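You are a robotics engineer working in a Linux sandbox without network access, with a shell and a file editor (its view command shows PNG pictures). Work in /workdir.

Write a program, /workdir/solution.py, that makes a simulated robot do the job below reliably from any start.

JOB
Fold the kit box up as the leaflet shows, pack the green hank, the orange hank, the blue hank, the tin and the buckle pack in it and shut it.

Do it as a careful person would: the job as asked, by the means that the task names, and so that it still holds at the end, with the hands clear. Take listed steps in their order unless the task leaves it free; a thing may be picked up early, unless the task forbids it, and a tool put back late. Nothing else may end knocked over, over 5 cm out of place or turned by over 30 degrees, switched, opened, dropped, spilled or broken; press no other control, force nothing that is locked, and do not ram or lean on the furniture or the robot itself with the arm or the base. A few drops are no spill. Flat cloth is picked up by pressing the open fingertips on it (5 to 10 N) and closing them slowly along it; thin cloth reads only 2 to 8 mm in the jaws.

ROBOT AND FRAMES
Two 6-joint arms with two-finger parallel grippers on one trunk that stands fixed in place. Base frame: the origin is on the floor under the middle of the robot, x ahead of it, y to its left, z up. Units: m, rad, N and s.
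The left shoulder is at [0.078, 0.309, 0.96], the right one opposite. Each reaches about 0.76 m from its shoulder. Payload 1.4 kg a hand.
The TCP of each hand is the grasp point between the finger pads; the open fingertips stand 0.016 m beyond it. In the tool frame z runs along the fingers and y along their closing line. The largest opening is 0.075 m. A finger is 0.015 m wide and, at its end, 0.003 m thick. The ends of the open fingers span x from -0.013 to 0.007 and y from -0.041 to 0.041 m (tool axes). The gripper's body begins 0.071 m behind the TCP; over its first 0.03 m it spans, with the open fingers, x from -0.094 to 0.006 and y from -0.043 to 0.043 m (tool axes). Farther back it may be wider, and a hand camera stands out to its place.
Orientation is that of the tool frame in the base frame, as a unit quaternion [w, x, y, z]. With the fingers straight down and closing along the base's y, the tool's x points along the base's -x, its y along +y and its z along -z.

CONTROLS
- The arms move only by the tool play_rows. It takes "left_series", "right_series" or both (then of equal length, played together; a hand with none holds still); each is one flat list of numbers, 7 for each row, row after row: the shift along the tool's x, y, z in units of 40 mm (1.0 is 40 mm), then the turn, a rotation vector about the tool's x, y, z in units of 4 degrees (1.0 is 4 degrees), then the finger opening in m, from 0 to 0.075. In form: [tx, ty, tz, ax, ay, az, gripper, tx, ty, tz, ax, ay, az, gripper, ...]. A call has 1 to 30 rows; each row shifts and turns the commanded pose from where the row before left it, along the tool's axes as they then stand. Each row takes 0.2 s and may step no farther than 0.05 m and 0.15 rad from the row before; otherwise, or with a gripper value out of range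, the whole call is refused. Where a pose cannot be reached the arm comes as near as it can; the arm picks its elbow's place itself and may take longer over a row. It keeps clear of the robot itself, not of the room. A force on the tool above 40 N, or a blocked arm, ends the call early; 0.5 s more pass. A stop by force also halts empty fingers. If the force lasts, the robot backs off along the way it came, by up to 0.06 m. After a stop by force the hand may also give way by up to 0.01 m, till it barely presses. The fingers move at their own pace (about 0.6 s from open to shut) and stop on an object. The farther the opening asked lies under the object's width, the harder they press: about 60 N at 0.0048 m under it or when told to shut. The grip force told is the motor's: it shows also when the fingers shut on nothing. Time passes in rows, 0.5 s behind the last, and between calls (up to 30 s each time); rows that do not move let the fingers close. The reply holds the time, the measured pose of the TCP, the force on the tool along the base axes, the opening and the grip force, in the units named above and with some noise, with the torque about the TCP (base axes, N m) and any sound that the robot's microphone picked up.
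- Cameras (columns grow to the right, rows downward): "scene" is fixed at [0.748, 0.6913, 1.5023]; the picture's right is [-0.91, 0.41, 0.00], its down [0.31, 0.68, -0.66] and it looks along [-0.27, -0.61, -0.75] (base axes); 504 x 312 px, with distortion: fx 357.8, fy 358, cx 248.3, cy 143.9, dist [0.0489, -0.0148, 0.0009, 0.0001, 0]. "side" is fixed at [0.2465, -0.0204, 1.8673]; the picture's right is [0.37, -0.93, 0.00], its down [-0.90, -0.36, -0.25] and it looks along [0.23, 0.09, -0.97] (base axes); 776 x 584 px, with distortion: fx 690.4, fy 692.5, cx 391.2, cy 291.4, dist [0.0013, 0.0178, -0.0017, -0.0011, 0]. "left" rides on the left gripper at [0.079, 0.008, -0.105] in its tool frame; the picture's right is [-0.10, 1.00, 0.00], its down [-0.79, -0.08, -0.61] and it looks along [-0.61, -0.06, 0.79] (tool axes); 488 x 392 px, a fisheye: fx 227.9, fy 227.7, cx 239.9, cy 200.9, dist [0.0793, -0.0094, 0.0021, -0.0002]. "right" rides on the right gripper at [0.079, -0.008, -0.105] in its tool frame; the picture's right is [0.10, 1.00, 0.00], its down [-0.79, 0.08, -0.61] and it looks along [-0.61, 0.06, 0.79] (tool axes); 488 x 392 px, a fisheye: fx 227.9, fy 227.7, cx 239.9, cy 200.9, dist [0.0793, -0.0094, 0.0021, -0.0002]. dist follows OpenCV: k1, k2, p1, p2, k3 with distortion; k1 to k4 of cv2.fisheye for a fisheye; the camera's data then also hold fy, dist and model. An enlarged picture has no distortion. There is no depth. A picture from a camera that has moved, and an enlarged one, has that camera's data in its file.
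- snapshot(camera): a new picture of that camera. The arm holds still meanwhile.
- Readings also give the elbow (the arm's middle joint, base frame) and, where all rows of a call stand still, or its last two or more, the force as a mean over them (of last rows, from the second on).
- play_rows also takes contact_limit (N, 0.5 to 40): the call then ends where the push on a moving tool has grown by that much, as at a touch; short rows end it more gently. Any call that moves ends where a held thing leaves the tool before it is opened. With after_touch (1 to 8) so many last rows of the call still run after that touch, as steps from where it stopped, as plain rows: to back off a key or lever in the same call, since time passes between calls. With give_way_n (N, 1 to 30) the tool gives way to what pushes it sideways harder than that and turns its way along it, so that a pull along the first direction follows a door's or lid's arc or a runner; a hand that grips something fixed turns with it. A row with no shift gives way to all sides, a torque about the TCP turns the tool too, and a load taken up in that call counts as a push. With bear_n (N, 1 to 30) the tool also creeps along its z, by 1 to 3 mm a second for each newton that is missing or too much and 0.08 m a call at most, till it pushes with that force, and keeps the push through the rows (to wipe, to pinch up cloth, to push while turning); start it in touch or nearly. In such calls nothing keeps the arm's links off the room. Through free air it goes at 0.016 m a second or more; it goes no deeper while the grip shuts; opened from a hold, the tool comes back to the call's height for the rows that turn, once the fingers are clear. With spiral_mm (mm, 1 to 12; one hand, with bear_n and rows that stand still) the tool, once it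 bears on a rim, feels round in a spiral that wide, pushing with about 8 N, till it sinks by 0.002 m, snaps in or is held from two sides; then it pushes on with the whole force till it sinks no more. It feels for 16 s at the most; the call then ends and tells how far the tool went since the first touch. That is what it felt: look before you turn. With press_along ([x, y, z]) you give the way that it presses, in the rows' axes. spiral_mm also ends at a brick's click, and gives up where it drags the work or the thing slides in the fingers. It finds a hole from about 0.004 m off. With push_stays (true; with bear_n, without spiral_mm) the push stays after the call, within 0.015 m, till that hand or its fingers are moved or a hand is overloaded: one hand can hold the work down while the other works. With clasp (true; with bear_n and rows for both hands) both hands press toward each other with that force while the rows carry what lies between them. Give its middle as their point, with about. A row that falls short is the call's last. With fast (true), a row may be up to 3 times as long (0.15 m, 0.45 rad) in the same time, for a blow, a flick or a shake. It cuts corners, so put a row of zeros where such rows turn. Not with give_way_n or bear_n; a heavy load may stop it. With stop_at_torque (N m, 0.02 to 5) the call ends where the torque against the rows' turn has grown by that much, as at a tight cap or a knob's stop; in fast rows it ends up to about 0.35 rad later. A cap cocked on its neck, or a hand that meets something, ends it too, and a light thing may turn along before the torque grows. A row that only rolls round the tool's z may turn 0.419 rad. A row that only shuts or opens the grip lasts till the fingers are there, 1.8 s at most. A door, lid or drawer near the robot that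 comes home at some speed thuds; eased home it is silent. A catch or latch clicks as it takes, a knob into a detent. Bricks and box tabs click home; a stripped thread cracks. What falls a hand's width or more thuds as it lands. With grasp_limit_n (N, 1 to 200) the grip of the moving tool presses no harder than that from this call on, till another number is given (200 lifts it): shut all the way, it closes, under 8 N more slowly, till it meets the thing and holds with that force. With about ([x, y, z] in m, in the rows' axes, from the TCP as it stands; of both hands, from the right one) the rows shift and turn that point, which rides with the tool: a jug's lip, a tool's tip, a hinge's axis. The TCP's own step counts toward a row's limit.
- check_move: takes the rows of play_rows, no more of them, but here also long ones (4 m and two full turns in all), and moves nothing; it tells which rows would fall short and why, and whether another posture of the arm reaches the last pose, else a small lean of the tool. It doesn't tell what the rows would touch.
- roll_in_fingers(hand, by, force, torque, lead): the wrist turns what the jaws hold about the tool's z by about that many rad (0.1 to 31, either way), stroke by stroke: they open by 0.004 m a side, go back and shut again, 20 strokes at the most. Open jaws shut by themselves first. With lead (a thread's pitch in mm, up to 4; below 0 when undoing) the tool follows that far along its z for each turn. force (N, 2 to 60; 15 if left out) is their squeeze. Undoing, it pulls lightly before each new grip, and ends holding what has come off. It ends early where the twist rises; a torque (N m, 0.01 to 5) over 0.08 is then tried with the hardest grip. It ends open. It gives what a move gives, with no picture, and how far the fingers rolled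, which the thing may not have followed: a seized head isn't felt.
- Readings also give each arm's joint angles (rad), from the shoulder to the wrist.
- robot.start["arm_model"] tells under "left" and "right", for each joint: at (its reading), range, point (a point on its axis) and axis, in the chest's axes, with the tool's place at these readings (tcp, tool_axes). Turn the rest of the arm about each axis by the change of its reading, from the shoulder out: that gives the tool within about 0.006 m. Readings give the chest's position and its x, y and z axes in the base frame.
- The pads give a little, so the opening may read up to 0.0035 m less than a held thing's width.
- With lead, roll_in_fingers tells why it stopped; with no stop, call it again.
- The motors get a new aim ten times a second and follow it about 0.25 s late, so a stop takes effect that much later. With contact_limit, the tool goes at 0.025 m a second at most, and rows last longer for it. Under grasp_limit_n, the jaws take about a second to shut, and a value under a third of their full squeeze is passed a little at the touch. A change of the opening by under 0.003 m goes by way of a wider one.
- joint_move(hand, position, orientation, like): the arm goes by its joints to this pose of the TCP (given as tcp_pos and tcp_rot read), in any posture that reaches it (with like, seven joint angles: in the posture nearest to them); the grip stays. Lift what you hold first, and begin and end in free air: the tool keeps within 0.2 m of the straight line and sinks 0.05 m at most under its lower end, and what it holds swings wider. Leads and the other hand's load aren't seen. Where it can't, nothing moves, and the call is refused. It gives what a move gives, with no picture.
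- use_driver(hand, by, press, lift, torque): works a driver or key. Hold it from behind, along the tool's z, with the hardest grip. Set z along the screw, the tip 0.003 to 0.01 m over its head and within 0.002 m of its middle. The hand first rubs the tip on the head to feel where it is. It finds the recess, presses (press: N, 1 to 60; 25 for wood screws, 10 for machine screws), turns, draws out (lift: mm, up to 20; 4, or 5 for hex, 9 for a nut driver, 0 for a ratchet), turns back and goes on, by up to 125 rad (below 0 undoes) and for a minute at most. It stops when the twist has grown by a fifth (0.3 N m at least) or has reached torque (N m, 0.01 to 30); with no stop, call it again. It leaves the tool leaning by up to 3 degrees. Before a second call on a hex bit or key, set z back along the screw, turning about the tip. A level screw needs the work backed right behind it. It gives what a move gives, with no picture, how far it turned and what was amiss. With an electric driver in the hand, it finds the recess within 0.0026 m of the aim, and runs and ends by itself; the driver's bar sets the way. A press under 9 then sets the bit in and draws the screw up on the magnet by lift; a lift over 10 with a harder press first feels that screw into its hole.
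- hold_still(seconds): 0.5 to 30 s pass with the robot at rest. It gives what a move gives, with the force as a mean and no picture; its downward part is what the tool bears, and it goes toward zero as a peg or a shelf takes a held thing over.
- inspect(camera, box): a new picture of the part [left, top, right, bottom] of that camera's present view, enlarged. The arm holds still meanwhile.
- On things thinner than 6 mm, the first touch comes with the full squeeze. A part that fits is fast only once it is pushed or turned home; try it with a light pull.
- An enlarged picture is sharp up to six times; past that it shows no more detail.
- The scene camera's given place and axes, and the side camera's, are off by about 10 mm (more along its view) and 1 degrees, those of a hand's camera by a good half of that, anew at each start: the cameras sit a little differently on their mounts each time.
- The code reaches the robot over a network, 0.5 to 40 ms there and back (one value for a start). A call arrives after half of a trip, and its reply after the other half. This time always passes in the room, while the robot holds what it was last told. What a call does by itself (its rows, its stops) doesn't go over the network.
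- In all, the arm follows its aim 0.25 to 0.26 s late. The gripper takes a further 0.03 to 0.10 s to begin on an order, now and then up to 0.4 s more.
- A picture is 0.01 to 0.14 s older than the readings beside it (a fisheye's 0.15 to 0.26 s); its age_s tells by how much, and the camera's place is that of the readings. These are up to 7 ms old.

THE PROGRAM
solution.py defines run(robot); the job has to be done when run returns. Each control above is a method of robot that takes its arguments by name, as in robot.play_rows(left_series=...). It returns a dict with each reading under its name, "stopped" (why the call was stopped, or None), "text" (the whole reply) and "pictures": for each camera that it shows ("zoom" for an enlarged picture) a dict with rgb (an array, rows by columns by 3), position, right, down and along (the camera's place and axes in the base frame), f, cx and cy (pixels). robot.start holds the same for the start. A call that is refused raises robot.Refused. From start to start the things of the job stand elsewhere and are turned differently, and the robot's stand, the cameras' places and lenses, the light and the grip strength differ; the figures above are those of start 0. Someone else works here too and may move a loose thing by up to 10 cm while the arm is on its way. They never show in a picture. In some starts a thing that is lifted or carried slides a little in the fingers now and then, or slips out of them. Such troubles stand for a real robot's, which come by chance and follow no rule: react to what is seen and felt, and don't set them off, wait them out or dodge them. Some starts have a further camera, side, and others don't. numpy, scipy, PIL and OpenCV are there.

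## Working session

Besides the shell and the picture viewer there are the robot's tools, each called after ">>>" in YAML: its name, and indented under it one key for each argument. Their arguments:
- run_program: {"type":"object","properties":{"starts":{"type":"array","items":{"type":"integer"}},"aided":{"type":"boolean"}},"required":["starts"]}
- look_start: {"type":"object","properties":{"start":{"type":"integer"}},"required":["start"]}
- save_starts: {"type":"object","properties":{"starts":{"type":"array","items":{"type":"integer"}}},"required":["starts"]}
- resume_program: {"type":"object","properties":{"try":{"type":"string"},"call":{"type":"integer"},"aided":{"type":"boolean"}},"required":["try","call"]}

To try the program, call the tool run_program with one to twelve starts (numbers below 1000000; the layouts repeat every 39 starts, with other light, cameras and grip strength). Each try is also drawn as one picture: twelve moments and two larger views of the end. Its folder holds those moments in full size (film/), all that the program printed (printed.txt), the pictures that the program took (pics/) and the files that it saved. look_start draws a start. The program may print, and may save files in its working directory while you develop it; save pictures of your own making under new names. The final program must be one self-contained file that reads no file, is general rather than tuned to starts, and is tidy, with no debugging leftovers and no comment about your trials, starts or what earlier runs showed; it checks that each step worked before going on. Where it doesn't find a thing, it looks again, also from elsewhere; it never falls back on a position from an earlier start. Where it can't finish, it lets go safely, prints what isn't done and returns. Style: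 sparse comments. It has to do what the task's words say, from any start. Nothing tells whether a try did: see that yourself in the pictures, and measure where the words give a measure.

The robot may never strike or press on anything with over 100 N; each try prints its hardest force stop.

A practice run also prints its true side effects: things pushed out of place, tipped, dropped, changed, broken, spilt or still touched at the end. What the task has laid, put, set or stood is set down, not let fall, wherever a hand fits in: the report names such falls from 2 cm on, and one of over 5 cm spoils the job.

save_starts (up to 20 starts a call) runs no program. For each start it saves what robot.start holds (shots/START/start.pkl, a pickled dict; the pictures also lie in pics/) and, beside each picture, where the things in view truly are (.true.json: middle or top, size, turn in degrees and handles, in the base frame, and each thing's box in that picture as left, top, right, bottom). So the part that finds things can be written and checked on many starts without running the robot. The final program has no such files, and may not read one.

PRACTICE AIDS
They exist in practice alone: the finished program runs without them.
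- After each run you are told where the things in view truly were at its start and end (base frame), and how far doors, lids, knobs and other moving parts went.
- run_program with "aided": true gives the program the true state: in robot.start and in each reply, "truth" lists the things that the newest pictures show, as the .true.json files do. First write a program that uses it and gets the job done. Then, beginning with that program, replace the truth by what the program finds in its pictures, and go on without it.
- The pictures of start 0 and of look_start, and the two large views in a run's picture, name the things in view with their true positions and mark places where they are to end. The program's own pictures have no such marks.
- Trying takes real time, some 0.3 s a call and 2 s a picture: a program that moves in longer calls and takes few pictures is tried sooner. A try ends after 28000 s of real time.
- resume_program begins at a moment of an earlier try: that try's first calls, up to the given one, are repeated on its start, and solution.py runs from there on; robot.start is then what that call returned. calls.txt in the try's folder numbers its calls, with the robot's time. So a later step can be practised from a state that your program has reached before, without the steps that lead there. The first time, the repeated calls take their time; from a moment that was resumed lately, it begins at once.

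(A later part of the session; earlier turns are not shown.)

```bash
cd /workdir; wc -l src/*; ls dev
```

```text
   196 src/a_geometry.py
   111 src/b_box.py
   361 src/c_world.py
   175 src/c_x_scene.py
   284 src/d_rig.py
   722 src/f_fold.py
   463 src/g_job.py
  2312 total
__pycache__
base.py
cl.py
core.py
d1.py
dry.py
ears.py
ed.py
exp.py
fake.py
fullrun.py
h.py
last.py
ld.py
lg.sh
lib.py
mock.py
model.py
scenes.pkl
sides.py
sm.py
sv.py
t1.py
t2.py
t3.py
t4.py
t5.py
t6.py
t7.py
top.py
vb.py
```

```bash
cd /workdir; cat src/d_rig.py
```

```text
# An aim for a hand: the TCP's true pose, the opening, and the force and torque that the tool is to exert.
Key = namedtuple("Key", "p R width push", defaults=(None, np.zeros(6)))
STIFFNESS = np.array([80, 80, 80, 10, 10, 10.0])
FRICTION_LAG = np.array([0.005, 0.014, 0.009, 0.006, 0.008, 0.008])
DOWN = axes(-EZ, EY)
TABLE_TOP = (np.eye(3), EZ * (TABLE - 0.5), np.array([2, 2, 0.5]))
TRUNK = [(np.eye(3), np.array([0, 0, 0.86]), np.array([0.158, 0.45, 0.06]))]
TRUNK += [(np.eye(3), np.array([0.06, y, 1]), np.array([0.075, 0.06, 0.12])) for y in (-0.3, 0.3)]
FOREARM, FINGERS = 7, 6


def other(hand):
    return HANDS[hand == "left"]


def between(a, b, step=0.06):
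    return np.linspace(a, b, int(abs(b - a).max() / step) + 2)


def sphere_gap(ours, theirs):
    """The least gap between two sets of spheres, at any of their poses."""
    (a, r), (b, s) = ours, theirs
    return (cdist(a.reshape(-1, 3), b.reshape(-1, 3)) - np.tile(r, len(a))[:, None] - np.tile(s, len(b))).min()


class Rig:
    """Moves the arms along joint paths, leading the soft joints by their friction and by the force wanted."""

    def __init__(self, robot):
        self.robot = robot
        chest = np.array(robot.start["chest position"])
        self.arms = {h: Arm(robot.start["arm_model"][h], chest) for h in HANDS}
        self.world = World(self.arms)
        self.q, self.furniture, self.loose, self.astray, self.laden = {}, [], {}, set(), set()
        self.clicked = False
        self.note(robot.start)
        self.aim = dict(self.q)
        self.lead, self.bend, self.push = ({h: np.zeros(6) for h in HANDS} for _ in range(3))
        self.width = {h: min(OPEN, robot.start[h + "_width"]) for h in HANDS}

    def note(self, reply):
        self.reply = reply
        self.clicked |= any(line.startswith("heard") and "click" in line for line in reply.get("text", "").split("\n"))
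        for h in HANDS:
            R = Rotation.from_quat(np.roll(reply[h + "_tcp_rot"], -1)).as_matrix()
            self.q[h] = self.arms[h].refine(reply[h + "_tcp_pos"], R, np.array(reply[h + "_joint angles"])[JOINTS])

    def pose(self, hand):
        return self.world.tool(hand, self.q[hand])

    def tip(self, hand):
        p, R = self.pose(hand)
        return p + R[:, 2] * TIP

    def opening(self, hand):
        return self.reply[hand + "_width"]

    def view(self, hand):
        picture = self.robot.snapshot(camera=hand)["pictures"][hand]
        p, R = self.arms[hand].fk(self.q[hand])
        far = other(hand)
        centres, radii = self.arms[far].spheres(self.q[far] + self.world.errors(far)[:6], self.opening(far))
        return {**picture, "hand": hand, "q": self.q[hand], "mount": R.T @ (picture["position"] - p),
                "arm": (centres[0], radii + 0.006), "opening": self.opening(hand),
                "axes": R.T @ np.c_[picture["right"], picture["down"], picture["along"]]}

    def sent(self, hand):
        return self.aim[hand] + self.lead[hand] + self.bend[hand]

    def bending(self, hand, q, push):
        return self.arms[hand].jacobian(q)[2].T @ push / STIFFNESS if push.any() else np.zeros(6)

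    def series(self, hand, Q, widths):
        poses = [self.arms[hand].fk(q) for q in Q]
        return np.array([[*(R.T @ (b - a) / 0.04), *(logm(R.T @ B) / rad(4)), np.clip(w, 0, OPEN)]
                         for (a, R), (b, B), w in zip(poses, poses[1:], widths)]).round(5)

    def send(self, sent, widths, **options):
        """Plays the steps between these joint aims, split where they are too long for a row."""
        scale = 3 if options.get("fast") else 1
        while len(next(iter(widths.values()))):
            rows = {h: self.series(h, sent[h][:31], widths[h]) for h in sent}
            long = np.flatnonzero(np.any([(norm(r[:, :3], axis=1) > 1.24 * scale) |
                                          (norm(r[:, 3:6], axis=1) > 2.13 * scale) for r in rows.values()], 0))
            if len(long):
                sent = {h: np.insert(Q, long + 1, (Q[long] + Q[long + 1]) / 2, 0) for h, Q in sent.items()}
                widths = {h: np.insert(w, long, w[long]) for h, w in widths.items()}
                continue
            try:
                self.note(self.robot.play_rows(**{h + "_series": r.ravel().tolist() for h, r in rows.items()}, **options))
            except self.robot.Refused as refusal:
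                self.halt(rows, refusal)
            if self.reply["stopped"]:
                self.halt(HANDS, self.reply["stopped"])
            if "short" in self.reply["text"]:
                self.halt(rows, "an arm fell short of its aim")
            sent, widths = {h: Q[30:] for h, Q in sent.items()}, {h: w[30:] for h, w in widths.items()}

    def halt(self, hands, why):
        log("WHY", [l for l in self.reply["text"].split("\n") if not l.startswith(("left", "right", "chest", "t:")) or "short" in l])
        for h in hands:
            self.aim[h] = self.q[h]
            self.lead[h], self.bend[h], self.push[h] = np.zeros((3, 6))
            self.astray.add(h)
        raise Stopped(why)

    def miss(self, hand):
        """How far the tool stands from its aim."""
        return norm(self.arms[hand].fk(self.aim[hand])[0] - self.arms[hand].fk(self.q[hand])[0])

    def realign(self, hand):
        """After a stop the arm's command is unknown; a joint move in free air sets it anew."""
        p, R = self.arms[hand].fk(self.sent(hand))
        try:
            self.note(self.robot.joint_move(hand=hand, position=p.tolist(), like=np.insert(self.q[hand], 2, 0).tolist(),
                                            orientation=np.roll(Rotation.from_matrix(R).as_quat(), 1).tolist()))
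            self.astray.discard(hand)
        except self.robot.Refused as refusal:
            log("realign", refusal)

    def play(self, paths, **options):
        """Plays each hand's rows of joint angles, opening and push."""
        count = max(map(len, paths.values()))
        sent, widths = {}, {}
        for h, path in paths.items():
            path = path + path[-1:] * (count - len(path))
            sent[h], widths[h] = [self.sent(h)], np.array([row[1] for row in path], float)
            for q, self.width[h], self.push[h] in path:
                self.lead[h] = np.clip(self.lead[h] + 3 * (q - self.aim[h]), -FRICTION_LAG, FRICTION_LAG)
                self.aim[h], self.bend[h] = q, self.bending(h, q, self.push[h])
                sent[h].append(self.sent(h))
        self.send({h: np.array(Q) for h, Q in sent.items()}, widths, **options)

    def line(self, hand, keys, speed=0.12, spin=0.5):
        """Rows along straight pieces through the keys."""
        q, width, push, rows = self.aim[hand], self.width[hand], self.push[hand], []
        p, R = self.world.tool(hand, q)
        for key in keys:
            twist, before, after = logm(key.R @ R.T), width, width if key.width is None else key.width
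            seconds = max(norm(key.p - p) / speed, norm(twist) / spin, norm(key.push - push) / 25)
            n = max(1, round(seconds / 0.2 + 0.3))
            for s in np.arange(1, n + 1) / n:
                q = self.world.readings(hand, p + (key.p - p) * s, expm(twist * s) @ R, q)
                wanted = before + (after - before) * s
                if s == 1 or min(abs(wanted - width), abs(wanted - after)) > 0.0032:
                    width = wanted
                rows.append((q, width, push + (key.push - push) * s))
            p, R, push = key.p, key.R, key.push
        return rows

    def steps(self, hand, keys):
        """One row for each key."""
        q, rows = self.aim[hand], []
        for key in keys:
            q = self.world.readings(hand, key.p, key.R, q)
            rows.append((q, key.width, key.push))
        return rows

    def move(self, hand, keys, speed=0.12, spin=0.5, rest=0, **options):
        rows = self.line(hand, keys, speed, spin)
        self.play({hand: rows + rows[-1:] * rest}, **options)

    def settle(self, hand, tolerance=0.0015):
        """Trims the lead until the arm, in free air, stands at its aim."""
        for _ in range(2):
            if self.miss(hand) < tolerance:
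                return
            before, miss, lead = self.sent(hand), self.aim[hand] - self.q[hand], self.lead[hand]
            trimmed = np.where(miss * lead > 0, lead + 0.8 * miss, np.sign(miss) * FRICTION_LAG * 0.8)
            self.lead[hand] = np.where(abs(miss) < 0.0012, lead, trimmed).clip(-2 * FRICTION_LAG, 2 * FRICTION_LAG)
            self.send({hand: np.array([before, self.sent(hand)])}, {hand: np.array([self.width[hand]])})

    def obstacles(self):
        return [TABLE_TOP, *self.furniture, *self.loose.values()]

    def clearance(self, hand, Q, width, blocks):
        centres, radii = self.arms[hand].spheres(Q + self.world.errors(hand)[:6], width, hand in self.laden)
        return np.minimum(gaps(blocks, centres, radii), gaps(TRUNK, centres[:, FOREARM:], radii[FOREARM:]) + 0.015)

    def apart(self, left, right, widths=(OPEN, OPEN)):
        """The gap between the arms at each pair of joint angles."""
        (a, r), (b, s) = self.arms["left"].spheres(left, widths[0]), self.arms["right"].spheres(right, widths[1])
        return (norm(a[:, :, None] - b[:, None], axis=3) - r[:, None] - s).min((1, 2))

    def solve(self, hand, key):
        q = self.arms[hand].ik(key.p, key.R)[0][0] - self.world.errors(hand)[:6]
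        return self.world.readings(hand, key.p, key.R, q)

    def parked(self, hand):
        side = 1 if hand == "left" else -1
        return Key(np.array([0.33, side * 0.32, TABLE + 0.23]), turn(EY, -15) @ DOWN)

    def lifted(self, hand, q):
        """The postures in reach that hold the hand higher."""
        p, R = self.arms[hand].fk(q)
        shifts = [EZ * z - R[:, 2] * z / 2 for z in (0.03, 0.06, 0.1)] + [EZ * 0.02 - R[:, 2] * 0.1]
        Q, room = self.arms[hand].ik(p + shifts, [R] * 4)
        return list(Q[room > 0.02])

    def route(self, hand, goal, width, alone):
        """The shortest clear way to these joint angles, as a chain of postures."""
        start, blocks, far = self.aim[hand], self.obstacles() + slabs(self.world.places()), other(hand)

        def lifted(q):
            return [[]] + [[above] for above in self.lifted(hand, q)]

        def cost(chain):
            return sum(abs(b - a).max() + 0.1 for a, b in zip(chain, chain[1:]))

        def clearance(Q):
            gap, poses = self.clearance(hand, Q, width, blocks), {hand: Q, far: self.aim[far]}
            return np.minimum(gap, self.apart(poses["left"], poses["right"], (width, width))) if alone else gap

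        park = self.solve(hand, self.parked(hand))
        middles = [[], [(start + goal) / 4 + park / 2], [np.r_[park[:5], (start[5] + goal[5]) / 2]], [park]]
        chains = [[start, *a, *m, *b, goal] for a in lifted(start) for m in middles for b in lifted(goal)]
        ends = clearance(np.array([start, goal]))
        best = -1, None
        for chain in sorted(chains, key=cost):
            Q = np.vstack([between(a, b) for a, b in zip(chain, chain[1:])])
            away = abs(Q[:, None] - [start, goal]).max(2)
            slack = (clearance(Q) - np.minimum(0.035, (ends - 0.003 + 0.05 * away).min(1))).min()
            if slack >= 0:
                return chain
            best = max(best, (slack, chain), key=lambda pair: pair[0])
        if best[0] < -0.02:
            raise Trouble(f"no clear way for the {hand} hand")
        return best[1]

    def pace(self, hand, chain, speed):
        rows = []
        for a, b in zip(chain, chain[1:]):
            steps = self.series(hand, np.linspace(a, b, 9), np.zeros(8))
            n = max(norm(steps[:, :3], axis=1).max(), norm(steps[:, 3:6], axis=1).max() / 2) * 8 / speed
            rows += list(np.linspace(a, b, int(n) + 2)[1:])
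        return rows

    def go(self, goals, speed=1.6):
        """Takes the hands through free air to these keys, together or one behind the other."""
        for h in sorted(self.astray & set(goals)):
            self.realign(h)
        widths = {h: self.width[h] if h not in goals or goals[h].width is None else goals[h].width for h in HANDS}
        ways = {h: [self.aim[h]] for h in HANDS}
        for h, key in goals.items():
            chain = self.route(h, self.solve(h, key), max(widths[h], self.width[h]), len(goals) == 1)
            ways[h] = self.pace(h, chain, speed)
        for wait, first in itertools.product((0, 3, 6, 12, 30), HANDS):
            late = other(first)
            timed = {first: ways[first], late: [self.aim[late]] * min(wait, len(ways[first])) + ways[late]}
            count = max(map(len, timed.values()))
            timed = {h: np.array(Q + Q[-1:] * (count + 2 - len(Q))) for h, Q in timed.items()}
            gap = self.apart(*(timed[h] + self.bend[h] for h in HANDS), [widths[h] for h in HANDS])
            if len(goals) == 1 or gap.min() > min(0.02, gap[0] - 0.004, gap[-1] - 0.004):
                paths = {h: [(q, widths[h], np.zeros(6)) for q in timed[h]] for h in goals}
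                self.play(paths, **({"fast": True} if speed > 1 else {}))
                return [self.realign(h) for h in goals if self.miss(h) > 0.014]
        if all(norm(self.pose(h)[0] - self.parked(h).p) < 0.05 for h in goals):
            raise Trouble("the arms are in each other's way")
        for h in goals:
            self.go({h: self.parked(h)}, speed)
        self.go(goals, speed)

    def rate(self, hand, keys, blocks, beside=None):
        """The true and the sent joint angles for these keys, and their margin to limits and obstacles (1 is ample)."""
        arm, e = self.arms[hand], self.world.errors(hand)
        true, room = arm.ik([k.p - e[10:13] for k in keys], [k.R for k in keys])
        if room.min() < -0.05:
            return None, room.min() - 1
        bend = np.array([self.bending(hand, q, k.push) for q, k in zip(true, keys)])
        sent = true - e[:6] + bend
        room = min(room.min() + 0.05, (sent - arm.limits[:, 0]).min(), (arm.limits[:, 1] - sent).min())
        width = max(k.width or 0 for k in keys)
        centres, radii = arm.spheres(true, width)
        gap = min(gaps(blocks, centres[:, :-FINGERS - 2], radii[:-FINGERS - 2]).min(),
                  gaps(self.furniture, centres, radii).min())
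        Q = np.stack([true, sent])
        centres, radii = arm.spheres(Q, width)
        gap = min(gap, gaps(TRUNK, centres[:, FOREARM:], radii[FOREARM:]).min() - 0.007)
        for mine, theirs in zip(Q, () if beside is None else beside):
            order = 1 if hand == "left" else -1
            gap = min(gap, self.apart(*(mine, theirs)[::order], (min(width, 0.05), 0)[::order]).min() - 0.012)
        return Q, min((room - 0.04) / 0.2, gap / 0.02, 1)
```

```bash
cd /workdir; sed -n 1,380p src/f_fold.py
```

```text
# A way to do something: its cost, the hand, a function that gives its keys, and the stroke it belongs to.
Plan = namedtuple("Plan", "cost hand keys stroke", defaults=(None,))
# For each wall that lies flat at first: its height, and the middle and half length of its straight edge (mm).
WALLS = {"side": (53, 0, 55), "wing": (45, 227, 22), "flap": (45.4, 0, 55), "top": (58.5, 0, 22)}
FRONT = ("front wall", "wall top", "inner wall")
LID = ("back wall", "lid", "flap", "left wing", "right wing")
SIDES, WINGS = ("left side", "right side"), ("left wing", "right wing")
EARS = [f"{side} {end} ear" for end in ("front", "back") for side in ("left", "right")]
HEEL = mm([-94, 0, -87])
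PIN_FORCE, PIN_GRIP, HOLD_FORCE = 25, 15, 18
GRIP_FOLD = 132


def fingertip(point, R, width=0.0, force=np.zeros(3), offset=np.zeros(3)):
    """The key that puts the middle of the fingertips, or the place that far beside it, at a point."""
    lever = R[:, 2] * TIP + offset
    return Key(point - lever, R, width, np.r_[force, np.cross(lever, force)])


def raised(key, height):
    return Key(key.p + EZ * height, key.R, key.width)


def landing(key, force=2.0):
    """The last keys of a soft descent onto something firm."""
    free = [raised(key, height) for height in (0.016, 0.01, 0.005, 0)]
    return free + [free[-1]._replace(push=np.r_[0, 0, -force * share, 0, 0, 0]) for share in (0.5, 1)]


def backed(key, distance):
    return Key(key.p - key.R[:, 2] * distance, key.R, key.width)


def upright(yaw, lean=0, toward=EX):
    """A hand that points down, turned by yaw, its wrist leaning toward a direction."""
    return turn(np.cross(EZ, toward), lean) @ turn(EZ, yaw) @ DOWN


def abreast(point, R, edges, out):
    """Shifts the shut fingers' tip along a level direction until the hand just touches one of these edges."""
    spheres = hand_spheres(0.0)
    d = (point + (spheres[:, :3] - EZ * TIP) @ R.T)[:, None] - np.array(edges)
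    half = (spheres[:, 3:] - 0.002) ** 2 - d[..., 2] ** 2
    return point + out * np.where(half > 0, np.sqrt(abs(half)) - d @ out, -0.01).max()


STANCES = [(lean, upright(yaw, lean, turn(EZ, way) @ EX)) for yaw in range(0, 360, 30)
           for lean, way in [(0, 0), *itertools.product((15, 30), range(0, 360, 90))]]


def crease_frame(world, name, along):
    """A place on a flat panel's crease, the way out from it, and the height of the wall beyond."""
    (R, t), panel = world.frame(), PANELS[name]
    height, middle, half = mm(WALLS[name.split()[-1]])
    origin = panel.pivot * [1, 1, 0] + abs(panel.axis) * (middle + along * half)
    return R @ origin + t, R @ np.cross(EZ, panel.axis), height


class Stroke:
    """One finger pins the card behind a crease; the other grips the wall's edge and lifts it as the hand tilts.

    Once the wall stands steeply between the fingers, the edge slides on the pad and the closing grip folds it over.
    """

    def __init__(self, world, name, along, flip, lean, tilt):
        self.world, self.name, self.along, self.flip, self.lean, self.tilt = world, name, along, flip, lean, tilt
        self.height, angles = crease_frame(world, name, along)[2], world.angles()
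        start = angles[name] + (angles["inner wall"] if name == "wall top" else 0)
        self.first = np.interp(start, (6, 16), (-2.5, 2))
        self.reach = self.height * np.cos(rad(start)) + CARD / 2 * np.sin(rad(start))
        self.rise = self.height * np.sin(rad(start)) - CARD / 2
        self.pin = np.clip(OPEN - self.reach - 0.007, 0.009, 0.04)
        self.shut = max(0.004, self.pin * np.sin(rad(GRIP_FOLD)) / np.sin(rad(GRIP_FOLD - tilt)))

    def stuck_angle(self, tilt):
        shift = self.pin * (np.sin(rad(tilt)) - np.sin(rad(self.first))) - self.reach * np.sin(rad(self.first))
        return tilt + deg(np.arcsin(min(1, (self.rise + CARD / 2 + shift) / self.height)))

    def slides(self, tilt):
        return self.stuck_angle(tilt) - tilt > 45

    def span(self, tilt):
        stuck = self.pin * np.cos(rad(tilt)) + self.height * np.cos(rad(self.stuck_angle(tilt) - tilt))
        return self.shut if self.slides(tilt) and tilt > 0.6 * self.tilt else stuck

    def key(self, tilt, span, width=None, up=0.0, back=0.0, force=PIN_FORCE, heel=False):
        crease, out, _ = crease_frame(self.world, self.name, self.along)
        closing = out * np.cos(rad(tilt)) + EZ * np.sin(rad(tilt))
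        tool = turn(closing, self.lean) @ axes(out * np.sin(rad(tilt)) - EZ * np.cos(rad(tilt)), closing * self.flip)
        point = crease - out * self.pin + EZ * (CARD + up) - tool[:, 2] * back
        key = fingertip(point, tool, span if width is None else width, -EZ * force, -closing * span / 2)
        share = 0.35 if heel and self.rise < 0.005 else 0
        return key._replace(push=key.push + np.r_[0, 0, 0, np.cross(closing * span * share, -EZ * force)])

    def keys(self):
        return [self.key(self.first, OPEN, up=self.rise + 0.025, force=0), self.key(self.first, OPEN),
                *(self.key(t, self.span(t)) for t in (self.tilt / 2, self.tilt)),
                self.key(self.tilt * 0.6, OPEN, back=0.05, force=0)]


class Folder(Rig):
    def __init__(self, robot):
        super().__init__(robot)
        self.table, self.chosen, self.shunned = WORKTOP, [], []

    def look(self, hand, view=None):
        """Brings the box's model up to date with a new picture."""
        view = view or self.view(hand)
        matched = self.world.fit(view)
        self.seen(view, matched)
        if matched < 0.5 and self.world.clash(view) > 0.1:
            raise Lost("the box is not as expected")
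        return view

    def check(self, hand):
        """A last look before a plan is carried out."""
        before = self.world.x[BOX:].copy()
        view = self.look(hand)
        if (abs(self.world.x[BOX:] - before) > [0.025, 0.025, 0.12] + [rad(17)] * len(CREASES)).any():
            raise Moved("the box is not as it seemed")
        return view

    def measure(self, hand, name, low, high):
        """Looks for a crease's angle anywhere in this range, if need be again from higher up."""
        for again in (False, True):
            if again:
                self.move(hand, [raised(Key(*self.world.tool(hand, self.aim[hand])), 0.035)], rest=2)
            view = self.view(hand)
            self.world.fit(view)
            angle, lead = self.world.gauge(view, name, np.arange(low, high, 3))
            log("gauge", name, angle, round(lead))
            if lead > 10:
                if abs(angle - self.angle(name)) > 5:
                    self.world.expect(name, angle, 3)
                break
        self.look(hand, view)

    def angle(self, name):
        return self.world.angles()[name]

    def seen(self, view, matched):
        pass

    def trace(self, *_):
        pass

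    def wait(self, seconds):
        self.note(self.robot.hold_still(seconds=seconds))

    @contextmanager
    def touching(self, hand):
        """Work on the card, which may shift it; after a stop the hand eases its grip and draws back."""
        entry = self.aim[hand]
        try:
            yield
        except Stopped as why:
            log("stopped", why)
            self.trace("stop", None)
            self.shunned += self.chosen
            self.withdraw(hand, entry)
            self.free_hands()
            self.world.loosen(0.015, 5)
        self.world.loosen(0.004, 1.2)

    def free_hands(self):
        for hand in sorted(HANDS, key=lambda h: (h not in self.astray, self.push[h].any())):
            with suppress(Trouble):
                if hand in self.astray or self.push[hand].any():
                    self.withdraw(hand)

    def withdraw(self, hand, *on):
        q, width = self.q[hand], min(OPEN, self.opening(hand) + 0.02)
        chain = [q, *self.lifted(hand, q)[:2][-1:], *on]
        way = [q] * 4 + self.pace(hand, chain, 0.6) + chain[-1:] * 2
        self.play({hand: [(q, width, np.zeros(6)) for q in way]})
        if hand in self.astray:
            self.realign(hand)

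    def at(self, x, y, z):
        """A point given in mm in the box's frame."""
        R, t = self.world.frame()
        return R @ mm([x, y, z]) + t

    def borne(self, point):
        return point[0] > self.table[0, 0] + 0.012

    def blocks(self, *without):
        return self.obstacles() + slabs({n: p for n, p in self.world.places().items() if n not in without})

    def ranked(self, plans, blocks, beside=None):
        """The plans that keep clear of joint limits and obstacles, best first, each with its joint angles."""
        waiting = []
        for plan in sorted(plans, key=lambda plan: plan.cost):
            while waiting and waiting[0][0].cost <= plan.cost:
                yield waiting.pop(0)
            Q, margin = self.rate(plan.hand, plan.keys(), blocks, beside)
            if margin > 0:
                travel = abs(Q[0, 0] - self.aim[plan.hand]).max()
                failures = sum(hand == plan.hand and abs(q - Q[0, 0]).max() < 0.2 for hand, q in self.shunned)
                waiting.append((plan._replace(cost=plan.cost + 2 * (1 - margin) + 0.2 * travel + failures), Q))
                waiting.sort(key=lambda entry: entry[0].cost)
        yield from waiting

    def adopt(self, plan):
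        """Notes how a plan starts, so that another is preferred if it fails."""
        self.chosen.append((plan.hand, self.solve(plan.hand, plan.keys()[0])))
        return plan

    def choose(self, plans, blocks, what, beside=None):
        for plan, _ in self.ranked(plans, blocks, beside):
            return self.adopt(plan)
        raise OutOfReach(f"no way to reach {what}")

    def lift_edge(self, name):
        plans = []
        for along, flip, lean, tilt in itertools.product((0, -1, 1), (1, -1), (0, -20, 20), (48, 41, 34, 27, 20)):
            stroke = Stroke(self.world, name, along, flip, lean, tilt)
            wanted = 34 if stroke.rise < 0.005 or stroke.pin > 0.032 else 48
            cost = abs(tilt - wanted) / 12 + 0.2 * abs(along) + abs(lean) / 50
            crease, out, _ = crease_frame(self.world, name, along)
            if self.borne(crease - out * stroke.pin):
                plans += [Plan(cost, hand, stroke.keys, stroke) for hand in HANDS]
        _, hand, _, stroke = self.choose(plans, self.blocks(name), f"the {name}")
        self.go({hand: stroke.keys()[0], other(hand): self.parked(other(hand))})
        self.check(hand)
        first, slides = stroke.first, stroke.slides(stroke.tilt)
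        angle = 0.54 * (120 if slides else stroke.stuck_angle(stroke.tilt)) - 4
        back = stroke.tilt if slides else next(t for t in np.arange(first, 50) if stroke.stuck_angle(t) > angle)
        tilts = [*np.linspace(first, stroke.tilt, 5), *[stroke.tilt] * 9, *np.linspace(stroke.tilt, back, 5)[1:]]
        with self.touching(hand):
            self.move(hand, [*landing(stroke.key(first, OPEN, force=0)), stroke.key(first, OPEN, force=24, heel=True),
                             stroke.key(first, stroke.span(first), 0.02, force=24, heel=True)], rest=4, grasp_limit_n=14)
            self.trace("gripped", hand, stroke)
            keys = [stroke.key(t, stroke.span(t), stroke.shut, force=PIN_FORCE - 4 * (i > 13)) for i, t in enumerate(tilts)]
            keys += [stroke.key(back, OPEN, force=force) for force in (20, 18, 10, 0)]
            self.play({hand: self.steps(hand, keys)}, grasp_limit_n=PIN_GRIP, fast=True)
            self.move(hand, [stroke.key(back, OPEN, back=0.035, force=0), stroke.key(15, OPEN, up=0.07, force=0)],
                      0.2, 0.7, rest=2)
        if name == "wall top":
            self.world.expect(name, 0.2 * angle, 3)
            self.world.expect("inner wall", 0.8 * angle, 10)
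        else:
            self.world.expect(name, angle, 12)
        self.look(hand)
        self.trace("after", hand)

    def holds(self, spots):
        """Plans to press the card down at one of these spots (mm)."""
        def keys(spot, R):
            return [fingertip(self.at(*spot, 3), R, force=-EZ * HOLD_FORCE)]

        return [Plan(0.15 * i + lean / 60, hand, partial(keys, spot, R))
                for i, spot in enumerate(spots) if self.borne(self.at(*spot, 0))
                for lean, R in STANCES for hand in HANDS]

    def partners(self, plans):
        """The feasible plans with their spheres; the fingers above their tips have to be clear too."""
        blocks, found = self.blocks(), []
        for plan, Q in self.ranked(plans, blocks):
            centres, radii = self.arms[plan.hand].spheres(Q, 0.0)
            if gaps(blocks, centres[:1, -8:-4], radii[-8:-4])[0] > 0.006:
                found.append((plan, (centres, radii)))
        return found

    def partner(self, hand, Q, partners):
        """The cheapest partner that keeps clear of this hand's postures, with its cost."""
        spheres, best = self.arms[hand].spheres(Q, 0.05), (np.inf, None)
        for plan, theirs in partners:
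            if plan.hand != hand and plan.cost < best[0]:
                gap = sphere_gap(spheres, theirs)
                cost = plan.cost + max(0, 2 - gap / 0.015)
                if gap > 0.008 and cost < best[0]:
                    best = cost, plan
        return best

    def pair(self, plans, blocks, spots, what):
        """The best plan for which the other hand can hold the card down, and that hold."""
        holds, best = self.partners(self.holds(spots)), (np.inf, None, None)
        for plan, Q in itertools.islice(self.ranked(plans, blocks), 40):
            if plan.cost > best[0]:
                break
            cost, hold = self.partner(plan.hand, Q, holds)
            if plan.cost + cost < best[0]:
                best = plan.cost + cost, plan, hold
        if best[1] is None:
            raise OutOfReach(f"no way to reach {what} with both hands")
        return self.adopt(best[1]), self.adopt(best[2])

    def assisted(self, plans, blocks, spots, what):
        """Takes a hand to the start of the best plan, with the other one pressing the card down."""
        for holder in (h for h in HANDS if self.push[h].any()):
            tip = self.tip(holder)
            if min(norm(self.at(*spot, 3) - tip) for spot in spots) < 0.025:
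                beside = np.array([[self.aim[holder]], [self.sent(holder)]])
                for plan, _ in self.ranked([p for p in plans if p.hand != holder and p.cost < 1], blocks, beside):
                    self.go({plan.hand: self.adopt(plan).keys()[0]})
                    self.check(plan.hand)
                    return plan
            self.let_go(holder)
        plan, hold = self.pair(plans, blocks, spots, what)
        self.go({hold.hand: raised(hold.keys()[0], 0.07), plan.hand: plan.keys()[0]})
        self.check(hold.hand)
        pressed = hold.keys()[0]
        self.move(hold.hand, [*landing(pressed), pressed], 0.15)
        self.world.loosen(0.002, 0.5)
        self.check(plan.hand)
        return plan

    def overfold_keys(self, name, goal, along, R, straighten, extra=0):
        """The shut fingers push a half raised wall over, and follow it as it springs back."""
        crease, out, height = crease_frame(self.world, name, along)
        start, righting = self.angle(name), straighten * np.cross(EZ, R[:, 2])

        def key(angle, gap=0.0, radial=0.0, tangential=0.0):
            a, tool = rad(angle), expm(righting * np.clip((angle - 70) / 60, 0, 1)) @ R
            up, on = out * np.cos(a) + EZ * np.sin(a), EZ * np.cos(a) - out * np.sin(a)
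            lap = min(0.017, height * np.sin(rad(min(start, 90))) - 0.003)
            beside = height * up + tool[:, 2] * lap + out * (0.008 + gap)
            over = (height - lap + 0.002) * up - on * (0.004 + gap)
            share = np.clip((angle - 80) / 40, 0, 1)
            point = crease + EZ * CARD / 2 + beside * (1 - share) + over * share
            return fingertip(point, tool, 0.0, on * tangential - up * radial)

        first = key(start, 0.012)
        keys = [key(a, 0, np.interp(a, (15, 45, 90, 130, 160), (9, 5, 0, 0, 1)) + extra / 5,
                    np.interp(a, (15, 45, 120, 160), (2, 4, 5.5, 10)) + extra)
                for a in np.interp(range(8), (0, 3, 7), (start, max(start, 80), goal))]
        back = np.linspace(goal, max(0.56 * goal - 3, start) - 18, 4)
        last = key(back[3], 0.006)
        return [raised(first, 0.04), first, *keys, key(back[1]), key(back[2]), last, raised(last, 0.05)]

    def wall_angle(self, hand, name):
        """A wall's angle, as told by the fingertips that press on it; 0 if they are off it."""
        crease, out, height = crease_frame(self.world, name, 0)
        tip = self.tip(hand) - crease - EZ * CARD / 2
        return deg(np.arctan2(tip[2], tip @ out)) * (np.hypot(tip[2], tip @ out) < height + 0.005)

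    def overfold(self, name, goal, hold, firmly=False):
        """Gives the angle that was felt; firmly, the push grows until the goal is felt."""
        s, start, out = np.sign(PANELS[name].pivot[0]), self.angle(name), crease_frame(self.world, name, 0)[1]
        spots = [(-20 * s, 45), (-20 * s, -45), (-55 * s, 0), (0, 115)] if name in SIDES else \
            [(-20 * s, 160), (-55 * s, 200), (-20 * s, 250), (40, 160), (-40, 160)]
        plans = [Plan(lean / 25 + 0.2 * abs(along) + (1 - straighten) * 4, hand,
                      partial(self.overfold_keys, name, goal, along, R, straighten * (R[:, 2] @ out > -0.2)))
                 for hand in HANDS for lean, R in STANCES for along in (0, -1, 1) for straighten in (1, 0.5)]
        plan = self.assisted(plans, self.blocks(*riders(name)), spots, f"the {name}")
        hand, keys, felt = plan.hand, plan.keys(), 0
        log("overfold", name, goal, hand, round(plan.cost, 2), plan.keys.args[2], plan.keys.args[3][:, 2], plan.keys.args[4])
        with self.touching(hand):
            self.move(hand, keys[1:-4], 0.08, rest=1 if firmly else hold)
            if firmly:
                for extra in range(2, 14, 2):
                    self.trace("push %.0f" % self.wall_angle(hand, name), hand)
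                    harder = plan.keys(extra)[-5]
                    if not 0 < self.wall_angle(hand, name) < goal - 3 or self.strains(hand, harder):
                        break
                    self.move(hand, [harder], rest=1)
                self.wait(hold / 5)
            felt = self.wall_angle(hand, name)
            self.trace("over %.0f" % felt, None)
            self.move(hand, keys[-4:], 0.1, rest=2)
        self.world.expect(name, max(0.58 * (felt or goal) - 3, start), 15 if not felt else 8 if felt > 1.2 * start else 3)
        for ear in riders(name)[1:] if firmly else ():
            self.world.expect(ear, -22, 15)
        self.look(hand)
        if not felt:
            self.measure(hand, name, 0, 115)
        self.trace("after", hand)
        return felt

    def strains(self, hand, key):
        """Whether the push of this key would bend the wrist more than the robot allows."""
        q = self.aim[hand]
        return abs(q + self.bending(hand, q, key.push) - self.q[hand])[3:].max() > rad(17)

    def let_go(self, hand):
        here = Key(*self.world.tool(hand, self.aim[hand]))
        self.move(hand, [here, raised(here, 0.07)], 0.2, rest=2)
```

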